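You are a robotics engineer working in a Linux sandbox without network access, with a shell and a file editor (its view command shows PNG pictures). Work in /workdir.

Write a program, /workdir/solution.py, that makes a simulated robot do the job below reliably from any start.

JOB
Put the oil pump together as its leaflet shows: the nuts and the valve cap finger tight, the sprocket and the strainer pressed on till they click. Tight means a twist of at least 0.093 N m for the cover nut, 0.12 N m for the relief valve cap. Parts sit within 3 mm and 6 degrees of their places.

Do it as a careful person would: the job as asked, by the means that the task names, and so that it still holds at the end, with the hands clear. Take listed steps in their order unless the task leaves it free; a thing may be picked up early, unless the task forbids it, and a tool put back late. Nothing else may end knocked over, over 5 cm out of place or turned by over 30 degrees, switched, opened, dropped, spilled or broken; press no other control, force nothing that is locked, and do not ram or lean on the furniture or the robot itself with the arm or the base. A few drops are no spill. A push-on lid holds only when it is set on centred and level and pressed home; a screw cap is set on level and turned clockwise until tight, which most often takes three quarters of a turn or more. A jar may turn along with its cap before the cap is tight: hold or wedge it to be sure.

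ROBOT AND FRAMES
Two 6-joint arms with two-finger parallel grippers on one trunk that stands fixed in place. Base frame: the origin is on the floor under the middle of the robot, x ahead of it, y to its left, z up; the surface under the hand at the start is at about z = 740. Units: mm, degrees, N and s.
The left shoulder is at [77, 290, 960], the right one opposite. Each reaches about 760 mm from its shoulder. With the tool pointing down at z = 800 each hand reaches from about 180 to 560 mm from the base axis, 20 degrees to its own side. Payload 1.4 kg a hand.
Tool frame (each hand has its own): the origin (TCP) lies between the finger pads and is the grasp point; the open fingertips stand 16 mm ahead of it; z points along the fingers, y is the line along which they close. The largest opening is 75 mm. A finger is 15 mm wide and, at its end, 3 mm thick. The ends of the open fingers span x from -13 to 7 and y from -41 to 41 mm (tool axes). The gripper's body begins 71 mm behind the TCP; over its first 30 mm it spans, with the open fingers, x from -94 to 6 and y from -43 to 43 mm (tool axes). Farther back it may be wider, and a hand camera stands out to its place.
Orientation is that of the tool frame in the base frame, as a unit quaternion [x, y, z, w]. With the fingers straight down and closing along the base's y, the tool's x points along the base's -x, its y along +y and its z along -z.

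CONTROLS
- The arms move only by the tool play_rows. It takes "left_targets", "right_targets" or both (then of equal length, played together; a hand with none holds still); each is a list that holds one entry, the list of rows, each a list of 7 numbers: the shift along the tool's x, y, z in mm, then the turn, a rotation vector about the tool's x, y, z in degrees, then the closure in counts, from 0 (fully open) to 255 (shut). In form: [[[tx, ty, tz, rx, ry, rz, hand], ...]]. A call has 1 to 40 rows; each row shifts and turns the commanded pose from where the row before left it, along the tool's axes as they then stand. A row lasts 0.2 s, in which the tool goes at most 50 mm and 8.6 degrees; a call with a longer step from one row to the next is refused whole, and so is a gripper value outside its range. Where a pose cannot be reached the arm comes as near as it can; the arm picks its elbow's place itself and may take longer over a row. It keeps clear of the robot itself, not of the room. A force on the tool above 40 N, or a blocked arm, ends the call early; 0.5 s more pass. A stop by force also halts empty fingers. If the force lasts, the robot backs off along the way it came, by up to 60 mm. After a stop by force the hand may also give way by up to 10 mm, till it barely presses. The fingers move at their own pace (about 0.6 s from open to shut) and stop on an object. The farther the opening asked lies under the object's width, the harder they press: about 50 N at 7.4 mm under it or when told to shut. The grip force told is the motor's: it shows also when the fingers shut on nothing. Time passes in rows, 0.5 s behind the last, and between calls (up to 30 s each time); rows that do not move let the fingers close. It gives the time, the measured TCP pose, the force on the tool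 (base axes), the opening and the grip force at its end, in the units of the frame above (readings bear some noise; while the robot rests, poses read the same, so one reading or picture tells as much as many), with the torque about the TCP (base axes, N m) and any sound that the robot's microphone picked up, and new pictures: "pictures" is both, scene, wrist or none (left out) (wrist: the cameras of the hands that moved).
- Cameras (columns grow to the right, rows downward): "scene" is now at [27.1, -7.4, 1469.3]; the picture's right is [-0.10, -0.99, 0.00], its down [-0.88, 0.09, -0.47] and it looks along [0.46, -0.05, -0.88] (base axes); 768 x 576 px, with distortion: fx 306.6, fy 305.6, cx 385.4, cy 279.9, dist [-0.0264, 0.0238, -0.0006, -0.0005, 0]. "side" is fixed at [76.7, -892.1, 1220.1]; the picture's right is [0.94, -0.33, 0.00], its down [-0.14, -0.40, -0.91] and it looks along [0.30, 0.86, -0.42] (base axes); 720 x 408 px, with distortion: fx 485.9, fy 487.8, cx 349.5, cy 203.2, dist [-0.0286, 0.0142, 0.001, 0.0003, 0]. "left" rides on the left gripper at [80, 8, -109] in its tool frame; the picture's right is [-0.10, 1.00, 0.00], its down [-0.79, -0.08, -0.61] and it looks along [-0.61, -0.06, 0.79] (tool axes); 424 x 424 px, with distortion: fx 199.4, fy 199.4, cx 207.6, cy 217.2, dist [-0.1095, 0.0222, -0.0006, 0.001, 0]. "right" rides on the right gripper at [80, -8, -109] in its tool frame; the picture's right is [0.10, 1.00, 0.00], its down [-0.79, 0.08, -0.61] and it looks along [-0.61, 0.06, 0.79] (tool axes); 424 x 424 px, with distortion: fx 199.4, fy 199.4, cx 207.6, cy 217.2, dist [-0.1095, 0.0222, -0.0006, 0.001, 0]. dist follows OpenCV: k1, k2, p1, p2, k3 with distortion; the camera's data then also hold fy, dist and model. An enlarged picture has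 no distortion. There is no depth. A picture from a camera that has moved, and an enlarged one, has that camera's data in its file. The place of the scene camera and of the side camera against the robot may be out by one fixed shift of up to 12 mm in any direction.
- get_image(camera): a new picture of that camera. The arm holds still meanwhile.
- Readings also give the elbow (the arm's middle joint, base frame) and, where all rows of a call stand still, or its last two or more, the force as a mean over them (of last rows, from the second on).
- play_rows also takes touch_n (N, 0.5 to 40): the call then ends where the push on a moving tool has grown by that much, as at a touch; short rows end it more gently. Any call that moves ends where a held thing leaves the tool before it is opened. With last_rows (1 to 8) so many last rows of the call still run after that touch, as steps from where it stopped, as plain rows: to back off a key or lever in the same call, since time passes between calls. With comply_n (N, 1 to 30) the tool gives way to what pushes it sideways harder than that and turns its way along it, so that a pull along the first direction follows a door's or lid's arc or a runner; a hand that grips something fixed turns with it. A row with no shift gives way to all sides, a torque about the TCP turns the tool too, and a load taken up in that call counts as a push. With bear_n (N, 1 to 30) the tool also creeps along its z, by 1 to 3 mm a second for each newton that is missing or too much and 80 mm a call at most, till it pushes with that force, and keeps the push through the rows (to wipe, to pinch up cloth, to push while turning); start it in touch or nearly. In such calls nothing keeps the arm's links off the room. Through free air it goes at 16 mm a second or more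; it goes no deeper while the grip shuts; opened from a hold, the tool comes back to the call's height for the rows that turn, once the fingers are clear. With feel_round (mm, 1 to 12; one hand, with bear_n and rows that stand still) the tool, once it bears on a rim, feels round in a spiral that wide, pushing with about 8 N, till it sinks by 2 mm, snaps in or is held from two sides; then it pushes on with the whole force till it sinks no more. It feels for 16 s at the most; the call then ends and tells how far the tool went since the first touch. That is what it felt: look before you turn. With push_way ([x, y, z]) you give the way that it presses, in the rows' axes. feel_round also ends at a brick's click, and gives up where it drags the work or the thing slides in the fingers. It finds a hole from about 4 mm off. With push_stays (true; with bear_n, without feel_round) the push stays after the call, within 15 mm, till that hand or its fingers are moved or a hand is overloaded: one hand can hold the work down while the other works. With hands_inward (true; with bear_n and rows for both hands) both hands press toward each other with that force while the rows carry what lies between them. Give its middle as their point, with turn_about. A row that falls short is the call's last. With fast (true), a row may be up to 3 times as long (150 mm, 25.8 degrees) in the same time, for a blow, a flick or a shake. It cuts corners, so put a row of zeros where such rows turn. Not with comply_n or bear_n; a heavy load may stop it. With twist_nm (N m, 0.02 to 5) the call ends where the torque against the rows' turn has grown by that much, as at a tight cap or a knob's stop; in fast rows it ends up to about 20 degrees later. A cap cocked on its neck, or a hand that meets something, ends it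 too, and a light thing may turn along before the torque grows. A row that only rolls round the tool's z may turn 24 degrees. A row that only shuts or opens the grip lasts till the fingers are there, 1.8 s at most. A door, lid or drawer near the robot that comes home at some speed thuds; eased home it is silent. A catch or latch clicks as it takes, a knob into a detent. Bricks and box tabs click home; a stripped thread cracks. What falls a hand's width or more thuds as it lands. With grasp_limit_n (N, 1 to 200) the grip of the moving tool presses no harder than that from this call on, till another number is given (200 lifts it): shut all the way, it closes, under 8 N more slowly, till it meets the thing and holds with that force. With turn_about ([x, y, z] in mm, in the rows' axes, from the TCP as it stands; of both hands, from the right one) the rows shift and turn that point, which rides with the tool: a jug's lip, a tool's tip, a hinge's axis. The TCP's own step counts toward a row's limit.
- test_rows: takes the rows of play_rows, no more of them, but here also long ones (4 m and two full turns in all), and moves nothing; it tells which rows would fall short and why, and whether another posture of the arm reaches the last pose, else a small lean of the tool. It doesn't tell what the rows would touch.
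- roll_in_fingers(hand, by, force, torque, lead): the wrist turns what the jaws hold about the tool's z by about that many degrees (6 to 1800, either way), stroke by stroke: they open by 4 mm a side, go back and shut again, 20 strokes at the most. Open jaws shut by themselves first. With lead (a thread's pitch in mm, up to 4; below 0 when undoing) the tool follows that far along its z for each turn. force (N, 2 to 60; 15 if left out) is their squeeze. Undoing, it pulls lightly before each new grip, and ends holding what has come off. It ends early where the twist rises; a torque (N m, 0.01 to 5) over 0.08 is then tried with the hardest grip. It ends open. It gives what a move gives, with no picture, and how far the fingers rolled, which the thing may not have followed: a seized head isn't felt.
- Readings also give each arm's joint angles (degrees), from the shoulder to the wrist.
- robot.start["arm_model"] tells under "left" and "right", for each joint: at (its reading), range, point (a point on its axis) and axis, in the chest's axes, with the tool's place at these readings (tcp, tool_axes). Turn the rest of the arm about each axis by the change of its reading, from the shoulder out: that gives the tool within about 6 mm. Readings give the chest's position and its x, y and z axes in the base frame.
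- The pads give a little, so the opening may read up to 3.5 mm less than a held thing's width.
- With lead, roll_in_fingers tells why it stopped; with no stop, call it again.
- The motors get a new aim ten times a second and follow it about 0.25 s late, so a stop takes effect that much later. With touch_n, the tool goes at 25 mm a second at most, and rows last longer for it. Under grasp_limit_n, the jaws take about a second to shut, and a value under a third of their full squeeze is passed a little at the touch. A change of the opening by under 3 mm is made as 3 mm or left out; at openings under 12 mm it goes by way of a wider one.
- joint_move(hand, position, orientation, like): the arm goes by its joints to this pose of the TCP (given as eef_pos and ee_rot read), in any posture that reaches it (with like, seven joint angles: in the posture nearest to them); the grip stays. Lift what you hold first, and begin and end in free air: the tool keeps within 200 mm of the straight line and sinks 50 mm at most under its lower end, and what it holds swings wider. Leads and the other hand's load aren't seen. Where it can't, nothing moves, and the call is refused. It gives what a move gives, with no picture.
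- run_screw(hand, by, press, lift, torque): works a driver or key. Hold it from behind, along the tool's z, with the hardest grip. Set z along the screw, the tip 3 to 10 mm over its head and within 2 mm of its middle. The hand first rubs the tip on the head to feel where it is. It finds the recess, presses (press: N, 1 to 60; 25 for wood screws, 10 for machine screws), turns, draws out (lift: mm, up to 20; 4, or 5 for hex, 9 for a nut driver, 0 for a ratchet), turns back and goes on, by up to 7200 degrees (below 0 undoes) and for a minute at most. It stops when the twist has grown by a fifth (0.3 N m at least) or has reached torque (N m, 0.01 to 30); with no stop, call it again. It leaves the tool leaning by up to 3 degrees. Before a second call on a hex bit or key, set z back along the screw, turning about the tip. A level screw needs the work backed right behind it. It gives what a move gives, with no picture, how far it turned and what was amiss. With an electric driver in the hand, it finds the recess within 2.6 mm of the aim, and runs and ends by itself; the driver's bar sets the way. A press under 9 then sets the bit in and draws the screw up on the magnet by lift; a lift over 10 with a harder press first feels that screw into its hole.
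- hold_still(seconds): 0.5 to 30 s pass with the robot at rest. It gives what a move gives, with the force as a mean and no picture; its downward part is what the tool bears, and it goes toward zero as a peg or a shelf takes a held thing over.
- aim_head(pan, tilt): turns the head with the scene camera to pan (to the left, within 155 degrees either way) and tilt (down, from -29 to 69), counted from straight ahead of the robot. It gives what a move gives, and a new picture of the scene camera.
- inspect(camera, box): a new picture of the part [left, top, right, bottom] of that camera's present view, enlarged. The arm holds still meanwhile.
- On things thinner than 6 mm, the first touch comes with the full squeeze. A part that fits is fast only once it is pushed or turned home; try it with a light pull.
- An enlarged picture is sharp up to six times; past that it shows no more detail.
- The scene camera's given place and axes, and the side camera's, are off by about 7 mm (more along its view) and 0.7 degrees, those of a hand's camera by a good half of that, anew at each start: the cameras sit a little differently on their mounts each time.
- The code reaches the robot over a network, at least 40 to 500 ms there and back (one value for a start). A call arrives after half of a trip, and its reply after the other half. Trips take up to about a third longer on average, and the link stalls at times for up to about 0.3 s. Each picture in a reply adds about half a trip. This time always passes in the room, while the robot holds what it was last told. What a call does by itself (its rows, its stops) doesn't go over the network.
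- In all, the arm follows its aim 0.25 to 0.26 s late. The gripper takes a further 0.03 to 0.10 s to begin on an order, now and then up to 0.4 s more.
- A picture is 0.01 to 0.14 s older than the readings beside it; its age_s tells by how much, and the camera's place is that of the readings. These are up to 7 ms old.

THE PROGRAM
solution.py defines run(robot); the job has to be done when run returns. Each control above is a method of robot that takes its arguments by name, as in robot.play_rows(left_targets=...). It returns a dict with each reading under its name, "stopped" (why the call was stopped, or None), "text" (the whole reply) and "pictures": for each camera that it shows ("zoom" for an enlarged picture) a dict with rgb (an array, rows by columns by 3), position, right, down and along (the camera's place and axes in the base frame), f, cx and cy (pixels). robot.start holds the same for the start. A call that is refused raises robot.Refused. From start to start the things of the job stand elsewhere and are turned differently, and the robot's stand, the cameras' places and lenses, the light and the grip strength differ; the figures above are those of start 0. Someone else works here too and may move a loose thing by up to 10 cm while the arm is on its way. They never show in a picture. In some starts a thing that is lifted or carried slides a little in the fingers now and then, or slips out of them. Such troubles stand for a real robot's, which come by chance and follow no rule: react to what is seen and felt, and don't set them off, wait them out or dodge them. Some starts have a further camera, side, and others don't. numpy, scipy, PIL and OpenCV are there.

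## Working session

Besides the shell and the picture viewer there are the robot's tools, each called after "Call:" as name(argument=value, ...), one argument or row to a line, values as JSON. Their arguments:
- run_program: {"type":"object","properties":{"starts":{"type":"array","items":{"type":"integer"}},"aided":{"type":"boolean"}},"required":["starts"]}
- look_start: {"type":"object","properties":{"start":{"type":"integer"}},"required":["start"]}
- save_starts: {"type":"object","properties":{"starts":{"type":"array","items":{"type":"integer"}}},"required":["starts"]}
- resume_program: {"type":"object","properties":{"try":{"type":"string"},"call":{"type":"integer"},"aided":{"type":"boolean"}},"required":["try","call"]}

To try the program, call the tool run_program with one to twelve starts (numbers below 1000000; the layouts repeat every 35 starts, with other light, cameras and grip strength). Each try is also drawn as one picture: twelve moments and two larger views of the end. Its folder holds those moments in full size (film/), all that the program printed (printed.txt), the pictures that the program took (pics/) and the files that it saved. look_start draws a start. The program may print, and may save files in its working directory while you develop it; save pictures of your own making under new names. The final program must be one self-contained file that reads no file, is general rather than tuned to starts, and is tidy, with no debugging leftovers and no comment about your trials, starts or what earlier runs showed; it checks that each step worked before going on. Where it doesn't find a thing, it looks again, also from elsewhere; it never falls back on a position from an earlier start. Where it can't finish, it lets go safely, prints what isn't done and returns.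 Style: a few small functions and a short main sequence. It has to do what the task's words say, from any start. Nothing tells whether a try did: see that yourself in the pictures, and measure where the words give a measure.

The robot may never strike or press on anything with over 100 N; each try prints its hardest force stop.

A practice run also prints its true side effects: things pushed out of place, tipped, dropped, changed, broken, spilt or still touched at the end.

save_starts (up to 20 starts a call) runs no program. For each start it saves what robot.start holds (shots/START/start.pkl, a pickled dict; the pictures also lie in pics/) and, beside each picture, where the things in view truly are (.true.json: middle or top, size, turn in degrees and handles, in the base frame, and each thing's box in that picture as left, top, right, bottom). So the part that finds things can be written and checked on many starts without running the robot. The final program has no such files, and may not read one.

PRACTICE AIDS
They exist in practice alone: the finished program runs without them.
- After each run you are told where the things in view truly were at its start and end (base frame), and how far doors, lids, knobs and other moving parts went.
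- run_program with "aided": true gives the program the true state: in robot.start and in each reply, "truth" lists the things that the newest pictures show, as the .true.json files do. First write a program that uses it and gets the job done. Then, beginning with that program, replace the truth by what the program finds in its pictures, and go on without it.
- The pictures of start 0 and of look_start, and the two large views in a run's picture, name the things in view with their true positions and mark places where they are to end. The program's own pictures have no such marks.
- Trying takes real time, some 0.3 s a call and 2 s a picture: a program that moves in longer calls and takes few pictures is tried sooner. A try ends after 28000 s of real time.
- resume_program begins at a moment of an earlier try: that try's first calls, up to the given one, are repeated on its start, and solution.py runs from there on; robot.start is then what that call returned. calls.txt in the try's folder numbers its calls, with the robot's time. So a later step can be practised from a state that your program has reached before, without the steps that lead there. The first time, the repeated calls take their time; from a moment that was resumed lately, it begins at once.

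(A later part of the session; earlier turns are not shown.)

```bash
cd /workdir; cat src/40_arm.py src/50_plan.py
```

```text
# ---------------------------------------------------------------- arms

LINKS = [(2, (20, 0, 0)), (1, (0, 0, 264)), (1, (-60, 0, 245)), (1, (0, 0, 74)), (0, (0, 0, 0)), (2, (44, 0, 166.3))]
LOWEST, HIGHEST = np.array([-140, -80, 28, -86, -84, -114]), np.array([140, 112, 168, 86, 84, 114])
STIFFNESS = np.array([1400, 1400, 1400, 175, 175, 175])  # N mm per degree
OPEN = 75
PINCH = np.array([0, 0, 10.0])
FINGER = np.array([(-52, -75, 22), (-20, -31, 9), (2, -15.5, 4.5), (15, -4.5, 3)])
PADS = Shape(wires=[np.array(wire) * (1, side, 1) for side in (1, -1) for wire in (
    [(6.1, 37.5, 14.6), (-4.7, 37.5, 14.6), (-15.5, 37.5, 3.3), (-29.8, 37.5, -18.7)],
    [(6.4, 39.9, 14.1), (8.1, 42.6, -8.7)])], step=0.7)


def forward(q):
    """The tool's frame, from the arm's foot, at these joint angles."""
    T = np.eye(4)
    for angle, (axis, link) in zip(np.moveaxis(np.asarray(q, float), -1, 0), LINKS):
        T = T @ spin(axis, angle) @ frame(link)
    return T


def backward(T):
    """The joint angles that give these tool frames; NaN where they are out of reach."""
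    wrist = T[..., :3, 3] - T[..., :3, :3] @ LINKS[5][1]
    yaw = np.degrees(np.arctan2(wrist[..., 1], wrist[..., 0]))
    M = spin(2, -yaw) @ T
    pitch = np.arctan2(M[..., 0, 2], M[..., 2, 2]) % (2 * np.pi)
    sway, roll = -np.arcsin(M[..., 1, 2].clip(-1, 1)), np.arctan2(M[..., 1, 0], M[..., 1, 1])
    x = np.hypot(wrist[..., 0], wrist[..., 1]) - 20 - 74 * np.sin(pitch)
    z = wrist[..., 2] - 74 * np.cos(pitch)
    upper, fore = 264, np.hypot(60, 245)
    cosine = (x * x + z * z - upper ** 2 - fore ** 2) / (2 * upper * fore)
    bend = np.arccos(np.where(abs(cosine) <= 1, cosine, np.nan))
    shoulder = np.arctan2(x, z) - np.arctan2(fore * np.sin(bend), upper + fore * np.cos(bend))
    elbow = bend + np.arctan2(60, 245)
    return np.stack([yaw, *np.degrees([shoulder, elbow, pitch - shoulder - elbow, sway, roll])], -1)


def camera_room(q):
    """How many mm the hand's camera has to spare beside the arm's own foot."""
    x, y, z = np.moveaxis(forward(q)[..., :3, :] @ (80, 0, -109, 1), -1, 0)
    return np.sqrt(x * x + y * y + np.maximum(z, 0) ** 2) - 102


def leeway(q):
    """About how many degrees the joints keep from where they cannot go; negative or NaN beyond that."""
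    return np.minimum(np.minimum(q - LOWEST, HIGHEST - q).min(-1), camera_room(q) / 3)


def finger_section(z):
    """How far back a finger reaches and how thick it is at this z of the tool frame."""
    return np.interp(z, FINGER[:, 0], FINGER[:, 1]), np.interp(z, FINGER[:, 0], FINGER[:, 2])


def fingers(width):
    """The fingers at an opening, as prisms in the tool frame."""
    levels = (-52, -30, -15, -4, 4, 10, 16)
    return [Prism(z0, z1, box(back, 7.5, *sorted((side * width / 2, side * (width / 2 + thick)))))
            for z0, z1 in zip(levels, levels[1:]) for back, thick in [finger_section(z0)] for side in (1, -1)]


@cache
def finger_points(width):
    return np.array([(x, side * (width / 2 + y), z) for z in (15, 12, 9, 5, 1, -4, -10, -17, -25, -34, -43, -52)
                     for back, thick in [finger_section(z)] for x in np.linspace(back, 7, 2 + int((7 - back) / 6))
                     for y in (0, thick) for side in (1, -1)])


def block_points(x0, x1, half, z0, z1):
    axes = [np.linspace(a, b, 2 + int((b - a) / 22)) for a, b in ((x0, x1), (-half, half), (z0, z1))]
    return np.array([p for p in product(*axes) if p[0] in (x0, x1) or abs(p[1]) == half or p[2] == z1])


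PALM = np.vstack([block_points(-96, 8, 48, -100, -62), block_points(-90, -5, 42, -240, -110),
                  block_points(66, 96, 20, -135, -100), block_points(10, 50, 12, -155, -125)])


def eased(corners):
    """The tool's frames, a row apart, on a way through joint angles that slows down at each of them."""
    path = []
    for a, b in zip(corners, corners[1:]):
        fine = forward(np.linspace(a, b, 9))
        steps = np.array([twist(inv(A) @ B) for A, B in zip(fine, fine[1:])])
        count = int(np.ceil(8 * 1.25 * max(norm(steps[:, :3], axis=1).max() / 40, norm(steps[:, 3:], axis=1).max() / 8)))
        u = np.linspace(0, 1, count + 1)[1:, None]
        path.extend(forward(a + (b - a) * (u + u * u * (3 - 2 * u)) / 2))
    return path


class Arm:
    """One arm.  Its pose is where the tool truly is: the readings, corrected by calibration."""

    def __init__(self, robot, name):
        self.robot, self.name, self.side = robot, name, 1 if name == "left" else -1
        self.lens = robot.start["pictures"][name]
        self.stand = self.foot = frame((60, 300 * self.side, 960))
        axes = np.c_[(-0.0976 * self.side, 0.9952, 0), (-0.787, -0.0772 * self.side, -0.612),
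                     (-0.609, -0.0597 * self.side, 0.791)]
        self.mount = self.bracket = frame((80.1, 7.85 * self.side, -109.2), Rotation.from_matrix(axes).as_matrix())
        self.offsets, self.magnify, self.closure = np.zeros(6), 1.0, 0
        self.parking = np.array([40.0 * self.side, -22, 112, 86, 0, 0])
        self.load, self.clicked, self.calibrated = None, False, False
        self.note(robot.start)
        self.aim = forward(self.q)

    def note(self, reply):
        turn = Rotation.from_quat(reply[f"{self.name}_ee_rot"]).as_matrix()
        self.q = backward(inv(self.stand) @ frame(reply[f"{self.name}_eef_pos"], turn))
        self.width, self.stopped = reply[f"{self.name}_grip_width"], reply["stopped"]
        self.clicked |= any(sound in str(reply.get("heard")) for sound in ("snap", "click"))

    def tool(self, q):
        return self.foot @ forward(q + self.offsets)

    def solve(self, T):
        return backward(inv(self.foot) @ T) - self.offsets

    @property
    def pose(self):
        return self.tool(self.q)

    @property
    def lag(self):
        """How far the tool stays above its command: a measure of how hard it rests on something."""
        return apply(forward(self.q), PINCH)[2] - apply(self.aim, PINCH)[2]

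    def play(self, frames=(), rest=1, **options):
        """Takes the commanded pose through frames, given from the arm's stand, a row each."""
        frames = [self.aim, *self.reachable(frames)]
        rows = [twist(inv(a) @ b) for a, b in zip(frames, frames[1:])] + [np.zeros(6)] * rest
        for first in range(0, len(rows), 40):
            targets = [[*map(float, row), self.closure] for row in rows[first:first + 40]]
            self.note(self.robot.play_rows(**{f"{self.name}_targets": [targets]}, **options))
            if self.stopped:
                break
        self.aim = forward(self.q) if self.stopped else frames[-1]

    def reachable(self, solution):
        if not np.isfinite(solution).all():
            raise Trouble(f"the {self.name} arm cannot reach that far")
        return solution

    def slide(self, T, step=8.0, point=PINCH):
        """Moves the command by the way from where the tool is to a pose, which also makes up for
        friction and load.  point is the place in the tool frame that matters most."""
        want, now = forward(self.reachable(self.solve(T))), forward(self.q)
        shift = apply(want, point) - apply(now, point)
        turn = twist(want @ inv(now))[3:]
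        turn *= norm(turn) > 0.7
        count = 2 + int(max(norm(shift) / step, norm(turn) / 5))
        self.play([frame(u * shift) @ turned_about(self.aim, apply(self.aim, point), u * turn)
                   for u in np.arange(1, count + 1) / count])

    def rise(self, height):
        self.slide(raised(self.pose, height))

    def descend(self, T, heights, point=PINCH):
        """Lowers the tool over a pose by stations; each makes up for what the one before missed."""
        for height in heights:
            self.slide(raised(T, height), point=point)

    def wiggle(self, radius, turn):
        """Circles the command round where it is, turning it to and fro."""
        u = np.linspace(0, 1, 33)[1:]
        self.play([frame(size * radius * np.array([np.cos(a), np.sin(a), 0]))
                   @ turned_about(self.aim, apply(self.aim, PINCH), (0, 0, size * turn * np.sin(a / 2)))
                   for a, size in zip(8 * np.pi * u, np.sin(np.pi * u))])

    def swing(self, axis, angle, sink=0, **options):
        """Turns the tool about the upright line through a point."""
        now, shares = forward(self.q), np.linspace(0, 1, int(abs(angle) / 8) + 2)[1:]
        frames = forward(self.solve(np.array([turned_about(self.pose, axis, (0, 0, angle * u)) for u in shares])))
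        frames[:, :3, :3] = self.aim[:3, :3] @ now[:3, :3].T @ frames[:, :3, :3]
        frames[:, :3, 3] += self.aim[:3, 3] - now[:3, 3] - sink * UP
        self.play(frames, **options)

    def push(self, T, point, force):
        """Pushes straight down with a point of the tool that is held up at the pose T: each joint
        is commanded beyond that pose by as much as it gives under the force."""
        q = self.solve(T)
        levers = (self.tool(q + 0.01 * np.eye(6)) - self.tool(q))[:, 2] @ (*point, 1) / np.radians(0.01)
        way = twist(inv(self.aim) @ forward(np.clip(q - force * levers / STIFFNESS, LOWEST, HIGHEST)))
        shares = np.linspace(0, 1, 4 + int(norm(way) / 6))[1:]
        self.play([self.aim @ frame(u * way[:3], u * way[3:]) for u in shares], rest=3)

    def ease(self):
        """Ends any push: the arm is sent to where it is."""
        T = self.stand @ forward(self.q)
        self.note(self.robot.joint_move(hand=self.name, position=T[:3, 3].tolist(),
                                        orientation=Rotation.from_matrix(T[:3, :3]).as_quat().tolist()))
        self.aim = inv(self.stand) @ T

    def open_to(self, width, **options):
        self.closure = int(np.clip(round(255 * (1 - width / OPEN)), 0, 255))
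        self.play(**options)

    def look(self, point, span, screens=()):
        """An enlarged view from the hand's camera that covers span mm about a point."""
        wide = View(self.lens, self.pose @ self.mount)
        picture = self.robot.inspect(camera=self.name, box=wide.box(point, max(span * wide.scale(point), 71)))
        view = View(picture["pictures"]["zoom"], wide.camera, [(fingers(self.width), self.pose), *screens])
        view.focal *= self.magnify
        return view


# ---------------------------------------------------------------- planning

PITCHES = np.array([0, 8, -8, 16, -16, 24, -24, 31, -31, 37, -37, 43, -42, -46, -52, -58])
GAP = 5
HOVER = 30
PLATFORM = Thing(Kind("platform", Shape([Prism(0, 852, box(-100, 170, -452, 452))], step=200)), np.eye(4))


class Relief:
    """The heights of the table and of the things on it, on a millimetre grid."""
    CORNER, SIZE = np.array([-200, -1000]), np.array([1250, 1900])

    def __init__(self, things):
        corners = [apply(thing.pose, prism.corners) for thing in [PLATFORM, *things] for prism in thing.kind.shape.prisms]
        self.fine = np.full(self.SIZE[::-1], TABLE_Z, np.float32)
        for points in sorted(corners, key=lambda points: points[:, 2].max()):
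            hull = cv2.convexHull(np.round(points[:, :2] - self.CORNER).astype(np.int32))
            cv2.fillConvexPoly(self.fine, hull, points[:, 2].max())
        self.near, self.coarse = (cv2.dilate(self.fine, np.ones((n, n), np.uint8)) for n in (7, 23))

    def above(self, heights, frames, points):
        """For each frame, how far the lowest of its points stays above the heights."""
        x, y, z = np.moveaxis(frames[..., :3, :3] @ points.T + frames[..., :3, 3:], -2, 0)
        i, j = (np.clip(v - c + 0.5, 0, n - 1).astype(int) for v, c, n in zip((x, y), self.CORNER, self.SIZE))
        return (z - heights[j, i]).min(-1)

    def headroom(self, tools, carried):
        """How far the hand, and points that ride with it, stay above everything, low things unseen included."""
        return self.above(np.maximum(self.coarse, TABLE_Z + 30), tools, np.vstack([PALM, carried]))


def grasps(thing):
    """Tool frames, in the thing's frame, that hold it with the jaws closing level."""
    (x, low, _), axis = thing.kind.grip, thing.pose[:3, 2]
    if abs(axis[2]) > 0.99:
        flats = thing.kind.flats or 15
        headings = yaw_of(thing.pose) + np.add.outer(np.arange(0, 360, flats), (0, -15, 15) if flats == 60 else (0,)).ravel()
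    else:
        headings = np.degrees(np.arctan2(axis[1], axis[0])) + np.array([0, 180])
    held = (frame(turn=thing.pose[:3, :3].T) @ spin(2, headings[:, None]) @ spin(1, 180 + PITCHES)).reshape(-1, 4, 4)
    tips = np.array([(7, 0, 15), (-4.5, 0, 15), (-15.5, 0, 2)])
    held[:, :3, 3] = (x, 0, low) - held[:, :3, :3] @ PINCH
    held[:, 2, 3] -= (held[:, 2, :3] @ (tips - PINCH).T).min(1)
    lowest = ((thing.pose @ held)[:, 2] @ np.c_[tips, np.ones(3)].T).min(1)
    held[:, :3, 3] += np.maximum(TABLE_Z + 2 - lowest, 0)[:, None] * thing.pose[2, :3]
    return held


def askew(kind, grasp):
    """By how many degrees the jaws stand off the thing's flats in these grasps."""
    closing = np.degrees(np.arctan2(grasp[..., 1, 1], grasp[..., 0, 1]))
    return wrap(closing - 90, kind.flats) if kind.flats else 0 * closing


def effort(arm, tools, width, relief, rise=HOVER):
    """How awkward it is to lower the hand to each of these poses; infinite where it cannot be done."""
    q = np.array([arm.solve(tools), arm.solve(raised(tools, rise))])
    room = leeway(q).min(0)
    cost, fit = np.full(room.shape, np.inf), room > 3
    tools, points = tools[fit], finger_points(round(min(width + 2 * GAP, OPEN)))
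    palm = relief.above(relief.coarse, tools, PALM)
    free = (relief.above(relief.fine, tools, points) > 0.5) & (palm > 3)
    tight = 4 * (relief.above(relief.near, tools, points) < 0.5) + np.maximum(15 - palm, 0) / 4
    lean = np.degrees(np.arccos(np.clip(-tools[:, 2, 2], -1, 1)))
    stretch = np.maximum(55 - q[:, fit, 2].min(0), 0)
    cost[fit] = np.where(free, 16 / room[fit] + (stretch / 8) ** 2 + (lean / 22) ** 2 + tight, np.inf)
    return cost


@dataclass
class Transfer:
    """An arm takes a thing at the grasp (tool frame in the thing's) and brings it to the goal."""
    cost: float
    arm: Arm = None
    grasp: np.ndarray = None
    goal: np.ndarray = None


def transfers(arms, thing, goals, relief, rise=HOVER, turns=(0,)):
    """For each goal, the easiest way to bring the thing there in one go and to give it the turns."""
    held, width = grasps(thing), thing.kind.grip[2]
    best = [Transfer(np.inf)] * len(goals)
    for arm in arms:
        taking = effort(arm, thing.pose @ held, width, relief) + abs(askew(thing.kind, held)) / 4
        fit = np.isfinite(taking)
        if fit.any():
            tools = goals[:, None, None] @ spin(2, turns)[:, None] @ held[fit]
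            costs = taking[fit] + effort(arm, tools, width, relief, rise).max(1)
            best = [min(known, Transfer(row.min(), arm, held[fit][row.argmin()], goal), key=cost_of)
                    for known, row, goal in zip(best, costs, goals)]
    return best


def cost_of(transfer):
    return transfer.cost


def free_spots(things, relief, radius):
    """A few empty places on the table, among the things and as far from them as may be."""
    room = cv2.distanceTransform((relief.fine == TABLE_Z).astype(np.uint8), cv2.DIST_L2, 3)
    among = cv2.convexHull(np.float32([thing.pose[:2, 3] for thing in things]))
    spots = [np.array(p) for p in product(range(230, 600, 10), range(-400, 400, 10))
             if cv2.pointPolygonTest(among, p, True) > 0]
    spots = [(min(room[tuple((p - relief.CORNER)[::-1])] - radius, 60) - norm(p - (330, 0)) / 8, p) for p in spots
             if room[tuple((p - relief.CORNER)[::-1])] > radius + 12]
    chosen = []
    for _, p in sorted(spots, key=lambda spot: -spot[0]):
        if all(norm(p - other) > 90 for other in chosen):
            chosen.append(p)
    return chosen[:5]


def rests(thing, others, relief):
    """For some free spots, the poses in which the thing could be put down there: upright, or as it lies."""
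    stances = [np.eye(4)]
    if tilt_of(thing.pose) > 60:
        stances.append(frame((*-thing.middle[:2], -TABLE_Z)) @ thing.pose)
    return [frame((*spot, TABLE_Z)) @ spin(2, np.arange(0, 360, 20)) @ stance
            for spot in free_spots([thing, *others], relief, thing.kind.shape.size / 2) for stance in stances]


def plan(arms, thing, goals, others, *needs):
    """The first transfer on the thing's easiest way to a goal, and whether it ends there."""
    relief = Relief(others)
    best = direct = min(transfers(arms, thing, goals, relief, *needs), key=cost_of)
    for poses in rests(thing, others, relief) if direct.cost > 14 else []:
        alike = tilt_of(poses[0]) < 1 and thing.kind.period < 360
        for first in sorted(transfers(arms, thing, poses, relief), key=cost_of)[:1 if alike else None]:
            if first.cost + 8 < best.cost:
                then = min(transfers(arms, Thing(thing.kind, first.goal), goals, relief, *needs), key=cost_of)
                first.cost += then.cost + 8
                best = min(best, first, key=cost_of)
    if best.cost == np.inf:
        raise Trouble(f"no way was found to bring the {thing.kind.name} to its place")
    return best, best is direct


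def travel(arm, q, relief, load=()):
    """Moves an arm to joint angles, no higher over the things than it needs.  load: points of what it holds."""
    ends = np.array([arm.q, arm.reachable(q)])
    carried = np.vstack([finger_points(round(arm.width)), np.reshape(load, (-1, 3))])
    places, rooms = arm.tool(ends)[:, None, :3, 3], relief.headroom(arm.tool(ends), carried)[:, None]
    ways = []
    for lift, out in sorted(product((0, 3, 6, 10, 14, 19, 25, 32, 40), (0, 10, 22)), key=sum):
        high = np.clip(ends + (0, -lift, -out, 0.7 * (lift + out), 0, 0), LOWEST, HIGHEST)
        across = np.linspace(*high, 80)
        tools = arm.tool(across)
        needed = np.minimum((rooms - 2 + norm(tools[:, :3, 3] - places, axis=2) / 2).min(0), 25)
        ways.append((min((relief.headroom(tools, carried) - needed).min(), camera_room(across).min()), high))
        if ways[-1][0] >= 0:
            break
    way = eased([arm.q, *max(ways, key=lambda way: way[0])[1], q])
    drift = twist(inv(forward(arm.q)) @ arm.aim)
    fading = np.linspace(1, 0, len(way) + 1)[1:]
    arm.play([T @ frame(u * drift[:3], u * drift[3:]) for T, u in zip(way, fading)], rest=2)
    if arm.stopped or abs(arm.q - q).max() > 5:
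        raise Trouble(f"the {arm.name} arm did not arrive: {arm.stopped or 'it was held up'}")
```

```bash
cd /workdir; cat src/55_find.py src/60_calibrate.py src/90_main.py
```

```text
# ---------------------------------------------------------------- finding things

def stitched(tiles):
    """Pieces enlarged views of one camera together to a picture of the table as seen from above."""
    eye, scale = tiles[0].eye, 1.5
    picture = dict(position=eye, right=(0, -1, 0), down=(-1, 0, 0), along=(0, 0, -1), f=scale * (eye[2] - TABLE_Z),
                   cx=scale * (720 - eye[1]), cy=scale * (860 - eye[0]), rgb=np.zeros((1155, 2370, 3), np.uint8))
    blank, total, weights = View(picture), 0, 1e-6
    for tile in tiles:
        corners = np.float32(box(0, 1, 0, 1) * tile.extent)
        warp = cv2.getPerspectiveTransform(corners, np.float32(blank.pixels(eye + tile.rays(corners) * 1000)))
        weight = np.minimum.outer(*(np.bartlett(n) * n for n in tile.extent[::-1])).astype(np.float32) ** 2
        weight = cv2.warpPerspective(weight, warp, blank.extent)[..., None]
        total += weight * cv2.warpPerspective(tile.rgb, warp, blank.extent, None, cv2.INTER_CUBIC, cv2.BORDER_REPLICATE)
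        weights += weight
    return View({**picture, "rgb": (total / weights).round().astype(np.uint8)})


def overview(robot):
    wide = View(robot.aim_head(pan=0, tilt=60)["pictures"]["scene"])
    boxes = [wide.box((x, y, TABLE_Z + 10), wide.extent * wide.focal[0] / 1300)
             for x in (300, 600) for y in (-660, -330, 0, 330, 600)]
    return stitched([View(robot.inspect(camera="scene", box=part)["pictures"]["zoom"]) for part in boxes])


def patches(mask, least, gap=3):
    """The pixels of each patch of the mask that has at least so many, the largest first.  Gaps are bridged."""
    mask = cv2.morphologyEx(mask.astype(np.uint8), cv2.MORPH_OPEN, np.ones((3, 3)))
    _, labels, boxes, _ = cv2.connectedComponentsWithStats(cv2.dilate(mask, np.ones((gap, gap))))
    labels *= mask
    found = [np.argwhere(labels[y:y + h, x:x + w] == k)[:, ::-1] + (x, y) for k, (x, y, w, h, _) in enumerate(boxes) if k]
    return sorted((pixels for pixels in found if len(pixels) >= least), key=len, reverse=True)


def find_table(view):
    """The outline of the table's top, in pixels, and the mask of it."""
    for pixels in patches(view.colours["table"], 100000)[:1]:
        hull = cv2.convexHull(pixels.astype(np.int32))
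        return hull[:, 0], cv2.fillConvexPoly(np.zeros(view.extent[::-1], np.uint8), hull, 1) > 0
    raise Trouble("the table is not found")


def lying_over(view, pixels, z):
    """Two opposite frames on the table that lie along the rectangle which the pixels outline at a height."""
    corners = cv2.boxPoints(cv2.minAreaRect(np.float32(view.on_level(pixels, TABLE_Z + z)[:, :2])))
    long = max(corners[1] - corners[0], corners[2] - corners[1], key=norm)
    return frame((*corners.mean(0), TABLE_Z)) @ spin(2, np.degrees(np.arctan2(long[1], long[0])) + np.array([0, 180]))


def find_body(view, area, before):
    """The body's pose, found by its blue base.  Unless it was seen before, its height and tilt are fitted too."""
    for pixels in patches(view.colours["blue"] & area, 6000, 65)[:3]:
        ways = lying_over(view, pixels, 8)
        if before is None:
            guesses, slack = [T for way in ways for T in view.depths(way, 15, 3)], (15, 15, 15, 1.5, 1.5, 8)
        else:
            guesses, slack = [way for way in ways if way[:3, 0] @ before[:3, 0] > 0] + [before], RESTING
        score, pose = view.locate(BODY.shape, guesses, 20, slack, keep=6, rough=10)
        if score > (0.4 if before is None else 0.3):
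            return pose
    raise Trouble("the pump body is not found")


def find_boards(view, area):
    """The wooden boards."""
    found = []
    for pixels in patches(view.colours["wood"] & area, 6000, 15)[:3]:
        fits = [(*view.locate(kind.shape, lying_over(view, pixels, 15)[:1], 25, RESTING, rough=10), kind)
                for kind in (GEAR_BOARD, VALVE_BOARD)]
        _, pose, kind = max(fits, key=lambda fit: fit[0])
        found.append(Thing(kind, pose))
    return found


def find_leaflet(view, area):
    """The leaflet, found by its white paper: it stands on the edge that faces the camera."""
    for pixels in patches(view.colours["white"] & area, 20000, 9)[:1]:
        corners = cv2.approxPolyDP(cv2.convexHull(np.float32(view.on_level(pixels, TABLE_Z)[:, :2])), 8, True)[:, 0]
        sides = np.roll(corners, -1, 0) - corners
        inward = sides[:, ::-1] * (-1, 1)
        k = np.argmax((inward * unit(corners + sides / 2 - view.eye[:2])).sum(1))
        near, far = sorted((corners[k], corners[k] + sides[k]), key=lambda corner: abs(corner[1]))
        middle = near + 210 * unit(far - near) + 97 * unit(inward[k])
        return [Thing(LEAFLET, frame((*middle, TABLE_Z), (0, 0, np.degrees(np.arctan2(inward[k, 1], inward[k, 0])))))]
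    return []


def likeness(view, kind, pose, area):
    """How well a part at a pose fills a patch of its colour, and no more than that: 1 at best."""
    inside, rim, around = (view.covered([(kind.shape.prisms, pose)], margin * view.scale(pose[:3, 3])) for margin in (0, 1.5, 5))
    mask, count = view.colours[kind.colour] & area, np.count_nonzero
    return count(mask & inside) / (count(inside) + 1) - count(mask & around & ~rim) / (count(around & ~rim) + 1)


def supports(view, pixel, things):
    """The heights of the broad tops, and of holes in them, on which a part that shows at a pixel may rest."""
    tops = [(thing.pose, prism) for thing in things if thing.kind is not LEAFLET for prism in thing.kind.shape.prisms
            if prism.top is not None and np.ptp(prism.outline, axis=0).min() > 60]
    return [T[2, 3] + prism.z1 - sunk for T, prism in tops for sunk in (0, 9)
            if (abs(apply(inv(T), view.on_level(pixel, T[2, 3] + prism.z1 + 10))[:2]) < prism.outline.max(0) + 10).all()]


def recognise(view, kind, pixel, reach, others, area):
    """How a part that shows within reach mm of a pixel most likely rests: (score, pose).  Past 0.7 it is there."""
    shape, found = kind.shape, []
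    tilts = [way * tilt for tilt in kind.tilts for way in ((1, -1) if tilt % 180 else (1,))]
    for tilt, height in product(tilts, [TABLE_Z] + supports(view, pixel, others)):
        guesses = [frame(view.on_level(pixel, middle[2] + height) - middle) @ T
                   for T in kind.stances(tilt) for middle in [apply(T, shape.middle)]]
        lean, perched = 3 if tilt % 180 else 0.1, height > TABLE_Z
        score, pose = view.locate(shape, guesses, reach, (15, 15, 0.5 + 2 * perched, lean, lean, 15), keep=2)
        found.append((score + likeness(view, kind, pose, area) - 0.04 * perched - abs(tilt) / 2000, pose))
    return max(found, key=lambda found: found[0])


def find_parts(view, wanted, known, area):
    """Looks for the wanted kinds in an area of the view, the clearest first.  Returns the things found."""
    wanted, found, tried = list(wanted), [], {}
    while wanted:
        free, offers = area & ~view.covered([thing.lookalike for thing in known + found], 3), []
        for colour in {kind.colour for kind in wanted}:
            for pixels in patches(view.colours[colour] & free, 60):
                extent = 2 * cv2.minEnclosingCircle(np.float32(pixels))[1] / view.scale(view.on_level(pixels[0], TABLE_Z))
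                for kind in {kind for kind in wanted if kind.colour == colour and 0.35 < extent / kind.shape.size < 4}:
                    key, reach = (kind, len(pixels), *pixels[0]), 4 + kind.shape.size / 6 + abs(extent - kind.shape.size) / 2
                    if key not in tried:
                        tried[key] = recognise(view, kind, pixels.mean(0), reach, known, free)
                    offers.append((*tried[key], kind))
        score, pose, kind = max(offers, key=lambda offer: offer[0], default=(0, None, None))
        if score < 0.7:
            break
        found.append(Thing(kind, pose))
        wanted.remove(kind)
    return found
# ---------------------------------------------------------------- calibration

def viewpoints(arm, point, relief, far, clear):
    """Joint angles from which the hand's camera sees a point, and the camera's places from that point."""
    rng, n = np.random.default_rng(0), 6000
    tools = spin(2, rng.uniform(-180, 180, n)) @ spin(1, rng.uniform(140, 210, n)) @ spin(0, rng.uniform(-20, 20, n))
    eyes = -tools[:, :3, :3] @ unit(np.array([-0.42, 0, 0.9])) * rng.uniform(*far, (n, 1))
    tools[:, :3, 3] = point + eyes - tools[:, :3, :3] @ arm.mount[:3, 3]
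    q = arm.solve(tools)
    fit = (leeway(q) > 4) & (q[:, 2] > 45) & (q[:, 0] * arm.side < 45 + 60 * (point[0] < 200))
    fit[fit] = relief.headroom(tools[fit], finger_points(OPEN)) > clear
    return q[fit], eyes[fit]


def varied(q, eyes, count):
    """So many of the viewpoints: near ones, in postures as unlike each other as may be."""
    distance = norm(eyes, axis=1)
    chosen = [q[distance.argmin()]] if len(q) else []
    while 0 < len(chosen) < count:
        apart = np.min([norm((q - other) * (2, 2, 2, 1, 1, 0.6), axis=1) for other in chosen], 0)
        chosen.append(q[(apart - 0.3 * distance).argmax()])
    return sorted(chosen, key=lambda q: q[5])


def adjust(arm, body, pads, sights):
    """Fits the arm's foot, joint offsets and camera to what the camera saw: its own pads, and
    the body from several postures.  Returns by how many mm each sight is missed."""
    spread = np.r_[14, 12, 3, 0.6, 0.6, [2.5] * 6, [3.5] * 3, [0.3] * 3, 0.007]
    centre = frame(body.kind.shape.middle)
    q, seen = (np.array(column) for column in zip(*sights))
    seen = seen @ centre

    def misses(x):
        x = x * spread
        arm.foot, arm.offsets = arm.stand @ frame(x[:3], (*x[3:5], 0)), x[5:11]
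        arm.mount, arm.magnify = frame(x[11:14]) @ arm.bracket @ frame(turn=x[14:17]), 1 + x[17]
        deep = np.ones((4, 4))
        deep[2, 3] = arm.magnify
        gaps = inv(body.pose @ centre) @ arm.tool(q) @ arm.mount @ (seen * deep)
        turns = Rotation.from_matrix(gaps[:, :3, :3]).as_rotvec(degrees=True)
        return np.r_[gaps[:, :3, 3].ravel() / 0.6, turns.ravel() / 0.15,
                     (apply(arm.mount, pads * deep[:3, 3]) - PINCH) / 0.25, x / spread]

    x = least_squares(misses, np.zeros(18), max_nfev=15).x
    x = least_squares(misses, x, loss="soft_l1", f_scale=1.5, max_nfev=25).x
    return 0.6 * norm(misses(x)[:3 * len(q)].reshape(-1, 3), axis=1)


def calibrate(arm, body, things):
    """Learns where the hand and its camera truly are, by looking at the body from all round."""
    relief, sights, pads = Relief(things), [], None
    arm.open_to(OPEN)
    postures, eyes = viewpoints(arm, body.middle, relief, (240, 420), 60)
    ahead = arm.tool(postures)[:, 0, 3] > 200
    for q in varied(postures[ahead], eyes[ahead], 8):
        travel(arm, q, relief)
        if pads is None:
            view = arm.look(apply(arm.pose, PINCH), 105)
            view.screens = []
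            score, T = view.locate(PADS, view.depths(arm.pose, 12, 9), 9, (4, 4, 4, 0.3, 0.3, 0.3), level=False)
            pads = apply(inv(view.camera) @ T, PINCH) if score > 0.6 else None
        view = arm.look(body.middle, 290 if sights else 350, [thing.solid for thing in things if thing.fitted])
        guesses = [turned_about(T, body.middle, (0, 0, yaw)) for T in view.depths(body.pose, 20, 3) for yaw in (-4, 0, 4)]
        score, T = view.locate(BODY.shape, guesses, 80, (25, 25, 25, 6, 6, 6), level=False, rough=25)
        if score > 0.48:
            seen = inv(view.camera) @ T
            seen[2, 3] /= arm.magnify
            sights.append((arm.q, seen))
            if pads is not None:
                misses = adjust(arm, body, pads, sights)
    if pads is None or len(sights) < 4 or np.sort(misses)[-2] > 4:
        raise Trouble(f"the {arm.name} hand's camera could not be calibrated")
    arm.calibrated = True




# ---------------------------------------------------------------- the job

def clear_hands(bench):
    """After trouble: ends any push, puts back what a hand carries, and lifts the hands clear."""
    for arm in bench.arms:
        if abs(arm.q - arm.parking).max() > 5 or arm.load:
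            arm.ease()
            if arm.load and arm.width > 4 and not arm.load.fitted:
                with suppress(Trouble):
                    arm.rise(10)
                    set_down(bench, arm, arm.load.origin)
            arm.load = None
            arm.open_to(arm.width + 2 * GAP)
            with suppress(Trouble):
                arm.rise(HOVER)


def prepare(bench):
    """Looks the table over, and calibrates the arms that need it."""
    survey(bench)
    for arm in bench.arms:
        if not arm.calibrated:
            calibrate(arm, bench.body, bench.things)
            bench.park(arm)


def fill(bench, place):
    """Fills a place.  After trouble it looks at everything anew and tries again.  Returns whether it worked."""
    for attempt in range(6):
        try:
            if attempt or bench.body is None:
                prepare(bench)
            mount(bench, place)
            return True
        except (Trouble, bench.robot.Refused) as trouble:
            print(f"Attempt {attempt + 1} at the {place.kind.name}: {trouble}.")
            with suppress(Trouble, bench.robot.Refused):
                clear_hands(bench)
    return False


def run(robot):
    bench, places = Bench(robot), leaflet()
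    for place in places:
        if not fill(bench, place):
            break
    with suppress(Trouble, robot.Refused):
        bench.park(*bench.arms)
    undone = [place.kind.name for place in places if not place.fast]
    print(f"Not done: {', '.join(undone)}." if undone else "The oil pump is assembled.")
```

```bash
cd /workdir; sed -n 1,270p src/70_skills.py
```

```text
# ---------------------------------------------------------------- the bench

PARTS = (DRIVE, IDLER, COVER, NUT, NUT, NUT, PLUNGER, SPRING, CAP, SPROCKET, STRAINER)


class Bench:
    """The arms and what is known of the table and the things on it."""

    def __init__(self, robot):
        self.robot, self.arms = robot, [Arm(robot, "left"), Arm(robot, "right")]
        self.body, self.things, self.table = None, [], None
        self.correction = np.eye(4)  # of the scene camera's given frame

    def besides(self, thing):
        return [other for other in self.things if other is not thing]

    def screens(self, thing):
        """The solids that may hide some of a thing."""
        return [other.solid for other in self.besides(thing) if other.kind is not LEAFLET
                and norm(other.middle - thing.middle) < (other.kind.shape.size + thing.kind.shape.size) / 2 + 90]

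    def park(self, *arms):
        for arm in arms:
            if abs(arm.q - arm.parking).max() > 3:
                travel(arm, arm.parking, Relief(self.things))

    def move(self, arm, q):
        """Takes an arm to joint angles, once the other is out of its way."""
        self.park(*(other for other in self.arms if other is not arm))
        carried = apply(arm.load.held, arm.load.kind.shape.points[::7]) if arm.load else ()
        travel(arm, q, Relief(self.besides(arm.load)), carried)

    def hover(self, arm, tool, height):
        """Brings the tool over a pose, as near to that height above it as the arm reaches."""
        q = arm.solve(np.array([raised(tool, h) for h in np.linspace(height, height / 4, 10)]))
        if not (leeway(q) > 0).any():
            raise Trouble(f"the {arm.name} arm cannot reach that far")
        self.move(arm, q[np.argmax(leeway(q) > 0)])

    def overlook(self, point, distance):
        """Brings a hand's camera as straight above a point as may be.  Returns its arm."""
        relief, offers = Relief(self.things), []
        for arm in self.arms:
            postures, eyes = viewpoints(arm, point, relief, (distance, distance + 150), 15)
            costs = norm(eyes[:, :2], axis=1) + eyes[:, 2] / 3 + norm(postures - arm.q, axis=1) / 8
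            offers += [(costs.min(), arm, postures[costs.argmin()])] if len(costs) else []
        if not offers:
            raise Trouble("no hand's camera can be brought to see that place")
        _, arm, q = min(offers, key=lambda offer: offer[0])
        self.move(arm, q)
        if arm.closure:
            arm.open_to(OPEN)
        return arm


def place_body(bench, view, area):
    """Finds the body.  At first sight it also sets the scene camera right, for it stands level on the table."""
    pose = find_body(view, area, bench.body and bench.body.pose)
    level = frame((*pose[:2, 3], TABLE_Z), (0, 0, yaw_of(pose)))
    if bench.body is None:
        bench.body, bench.correction = Thing(BODY, level), level @ inv(pose)
        view.camera = bench.correction @ view.camera
    elif norm(twist(inv(bench.body.pose) @ level) * (1, 1, 1, 2, 2, 2)) > 3:
        shift = level @ inv(bench.body.pose)
        for thing in bench.things:
            if thing.fitted or thing is bench.body:
                thing.pose = shift @ thing.pose
        for arm in bench.arms:
            arm.calibrated = False


def survey(bench):
    """Finds the body and everything around it with the scene camera, with the arms turned aside."""
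    bench.park(*bench.arms)
    for arm in bench.arms:
        arm.play(eased([arm.q, arm.parking * (2, 1, 1, 1, 1, 1)]))
    view = overview(bench.robot)
    bench.park(*bench.arms)
    view.camera = bench.correction @ view.camera
    outline, area = find_table(view)
    area &= ~view.covered([PLATFORM.solid], 15)
    leaflets, fitted = find_leaflet(view, area), [thing for thing in bench.things if thing.fitted]
    area &= ~view.covered([thing.solid for thing in leaflets])
    place_body(bench, view, area)
    known = [bench.body, *fitted, *find_boards(view, area)]
    view.screens = [thing.solid for thing in (PLATFORM, *known)]
    wanted = list(PARTS)
    for thing in fitted:
        wanted.remove(thing.kind)
    bench.things = leaflets + known + find_parts(view, wanted, known, area)
    bench.table = np.float32(view.on_level(outline, TABLE_Z)[:, :2])


def unhidden(view, arm, things):
    """The part of a hand camera's view that neither the fingers nor the things may be mistaken in."""
    return ~view.covered([(fingers(arm.width), arm.pose), *(thing.lookalike for thing in things)], 3)


def search(bench, kind):
    """Looks for a part with the hands' cameras: behind the big things first, then all over the table."""
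    points = [thing.middle[:2] + 50 * unit(thing.middle[:2]) for thing in bench.things if thing.kind.grip is None]
    points += sorted((np.array(p) for p in product(range(70, 700, 160), range(-800, 801, 160))
                      if cv2.pointPolygonTest(bench.table, p, True) > -60), key=norm)
    for point in points:
        point = np.array([*point, TABLE_Z])
        try:
            arm = bench.overlook(point, 220)
        except Trouble:
            continue
        view = arm.look(point, 260, [thing.solid for thing in bench.things])
        for thing in find_parts(view, [kind], bench.things, unhidden(view, arm, bench.things)):
            bench.things.append(thing)
            return thing
    raise Trouble(f"the {kind.name} is not found")


def examine(bench, thing):
    """Looks closely at how a part rests, and at what stands next to it."""
    arm, others = bench.overlook(thing.middle, 170 + thing.kind.shape.size / 2), bench.besides(thing)
    view = arm.look(thing.middle, thing.kind.shape.size + 80, bench.screens(thing))
    score, pose = recognise(view, thing.kind, view.pixels(thing.middle), 20, others, unhidden(view, arm, others))
    if score < 0.7:
        raise Trouble(f"the {thing.kind.name} is not where it was")
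    thing.pose = pose
    for other in others:
        if other.kind not in (BODY, LEAFLET) and not other.fitted:
            view.screens[1:] = bench.screens(other)
            score, pose = view.locate(other.kind.shape, [other.pose], 6, (3, 3, 0.01, 0.01, 0.01, 1), keep=1)
            other.pose = pose if score > 0.4 else other.pose


# ---------------------------------------------------------------- handling

def end_on(view, T, shape):
    """Whether a long shape is seen along its axis, which hides how it leans."""
    return shape.size > 60 and abs(unit(view.eye - apply(T, shape.middle)) @ T[:3, 2]) > 0.955


def spot(bench, arm, thing):
    """Corrects a resting thing's pose to where the hand's camera sees it from here."""
    shape = thing.kind.shape
    view = arm.look(thing.middle, shape.size + 20, bench.screens(thing))
    upright = abs(thing.pose[2, 2]) > 0.998
    fixed = not upright and end_on(view, thing.pose, shape)
    lean = 0.2 if upright or fixed else 3
    score, pose = view.locate(shape, thing.kind.variants(thing.pose), 10, (15, 15, 1, lean, lean, 0.2 if fixed else 15))
    if score < 0.36:
        raise Trouble(f"the {thing.kind.name} is not where it was")
    thing.pose = pose


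def regard(arm):
    """Looks at the thing in the hand and corrects how it is held."""
    thing = arm.load
    shape, thing.pose = thing.kind.shape, arm.pose @ thing.held
    view = arm.look(thing.middle, shape.size + 16)
    lean = 0.1 if end_on(view, thing.pose, shape) else 3
    slack, axes = (3, 1, 1, min(lean, 1), lean, lean), arm.pose[:3, :3]
    score, pose = view.locate(shape, view.depths(thing.pose, 4, 3), 6, slack, axes, level=False)
    if score < 0.45:
        slid = [turned_about(T, apply(arm.pose, PINCH), angle * axes[:, 1])
                for T in view.depths(thing.pose, 8, 5) for angle in (0, -7, 7, -15, 15)]
        second = view.locate(shape, slid, 12, slack, axes, level=False)
        score, pose = second if second[0] > score + 0.05 else (score, pose)
    if score < 0.33 or arm.width < 4:
        raise Trouble(f"the {thing.kind.name} is not seen in the hand")
    thing.pose, thing.held = pose, inv(arm.pose) @ pose


def nearest_grasp(thing, tool):
    """The thing's grasp that comes nearest to a tool pose."""
    tools = thing.pose @ grasps(thing)
    return tools[np.argmax((tools[:, :3, :3] * tool[:3, :3]).sum((1, 2)))]


def grip(arm, thing):
    """Shuts the jaws on a thing, which centres it and lays it flat against the pads."""
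    x, z, width = thing.kind.grip
    arm.open_to(0, grasp_limit_n=thing.kind.squeeze)
    if abs(arm.width + 1 - width) > 3.5:
        raise Trouble(f"the fingers missed the {thing.kind.name}")
    held = inv(arm.pose) @ thing.pose
    point, axis = apply(held, (x, 0, z)), held[:3, 2]
    held = frame((0, -point[1], 0)) @ turned_about(held, point, np.degrees(np.cross(axis, unit(axis * (1, 0, 1)))))
    arm.load, thing.held = thing, held @ spin(2, askew(thing.kind, inv(held)))


def release(arm):
    """Lets go of the held thing where it is."""
    arm.load.pose, arm.load = arm.pose @ arm.load.held, None
    arm.ease()
    arm.open_to(arm.width + 2 * GAP + 1)


def close_in(arm, tool, heights):
    """Lowers the open jaws to a grasp."""
    arm.descend(tool, heights)
    if norm(apply(arm.pose, PINCH) - apply(tool, PINCH)) > 2.2:
        arm.slide(tool)
    if norm(apply(arm.pose, PINCH) - apply(tool, PINCH)) > 5:
        raise Trouble(f"something is in the way of the {arm.name} hand")


def take(bench, thing, arm, grasp):
    """Picks a thing up and lifts it clear of what is around it."""
    tool = thing.pose @ grasp
    arm.open_to(thing.kind.grip[2] + 2 * GAP)
    bench.hover(arm, tool, HOVER)
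    spot(bench, arm, thing)
    close_in(arm, nearest_grasp(thing, tool), (18, 8, 0))
    grip(arm, thing)
    thing.origin, relief = thing.pose, Relief(bench.besides(thing))
    arm.rise(HOVER - min(relief.above(relief.fine, thing.pose, thing.kind.shape.points), 0))
    regard(arm)


def feed(arm, goal, mouth=np.inf):
    """Lowers the held thing to a pose, or till it rests on something.  Above the height
    mouth it is steered over that pose.  Returns by how much it misses the pose."""
    held, rests = arm.load.held, 0
    for _ in range(24):
        pose = arm.pose @ held
        miss, steered, resting = (pose - goal)[:3, 3], pose[2, 3] > mouth - 3, arm.lag > 7
        rests += resting
        if arm.stopped or rests > 4 or (miss[2] < 1 or resting) and not (steered and norm(miss[:2]) > 0.7):
            break
        step = 0 if resting else np.clip(miss[2], 0, 6 if steered else 10)
        arm.slide(raised(raised(goal, miss[2]) if steered else pose, -step) @ inv(held), 3, held[:3, 3])
    return (arm.pose @ held - goal)[:3, 3]


def set_down(bench, arm, goal):
    """Puts the held thing down at a pose."""
    tool = goal @ inv(arm.load.held)
    bench.hover(arm, tool, HOVER)
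    arm.descend(tool, (15, 7))
    feed(arm, raised(goal, -8))
    thing = arm.load
    release(arm)
    arm.rise(HOVER)
    thing.pose = goal


# ---------------------------------------------------------------- assembling

TWIST = 0.2


@dataclass(eq=False)
class Place:
    """Where on the body a part goes.  The heights are those of the part's foot: where it first comes
    near anything, where it goes in, as far as the hand takes it, and home.  It fits every period degrees
    from yaw (0: anyhow).  It is screwed home if it has a thread's lead, and pressed home if it clicks."""
    kind: Kind
    x: float
    y: float
    clear: float
    mouth: float
    release: float
    home: float
    period: float = 0
    yaw: float = 0
    lead: float = 0
    clicks: bool = False
    part: Thing = None
    fast: bool = False

    def at(self, z, yaw=0):
```

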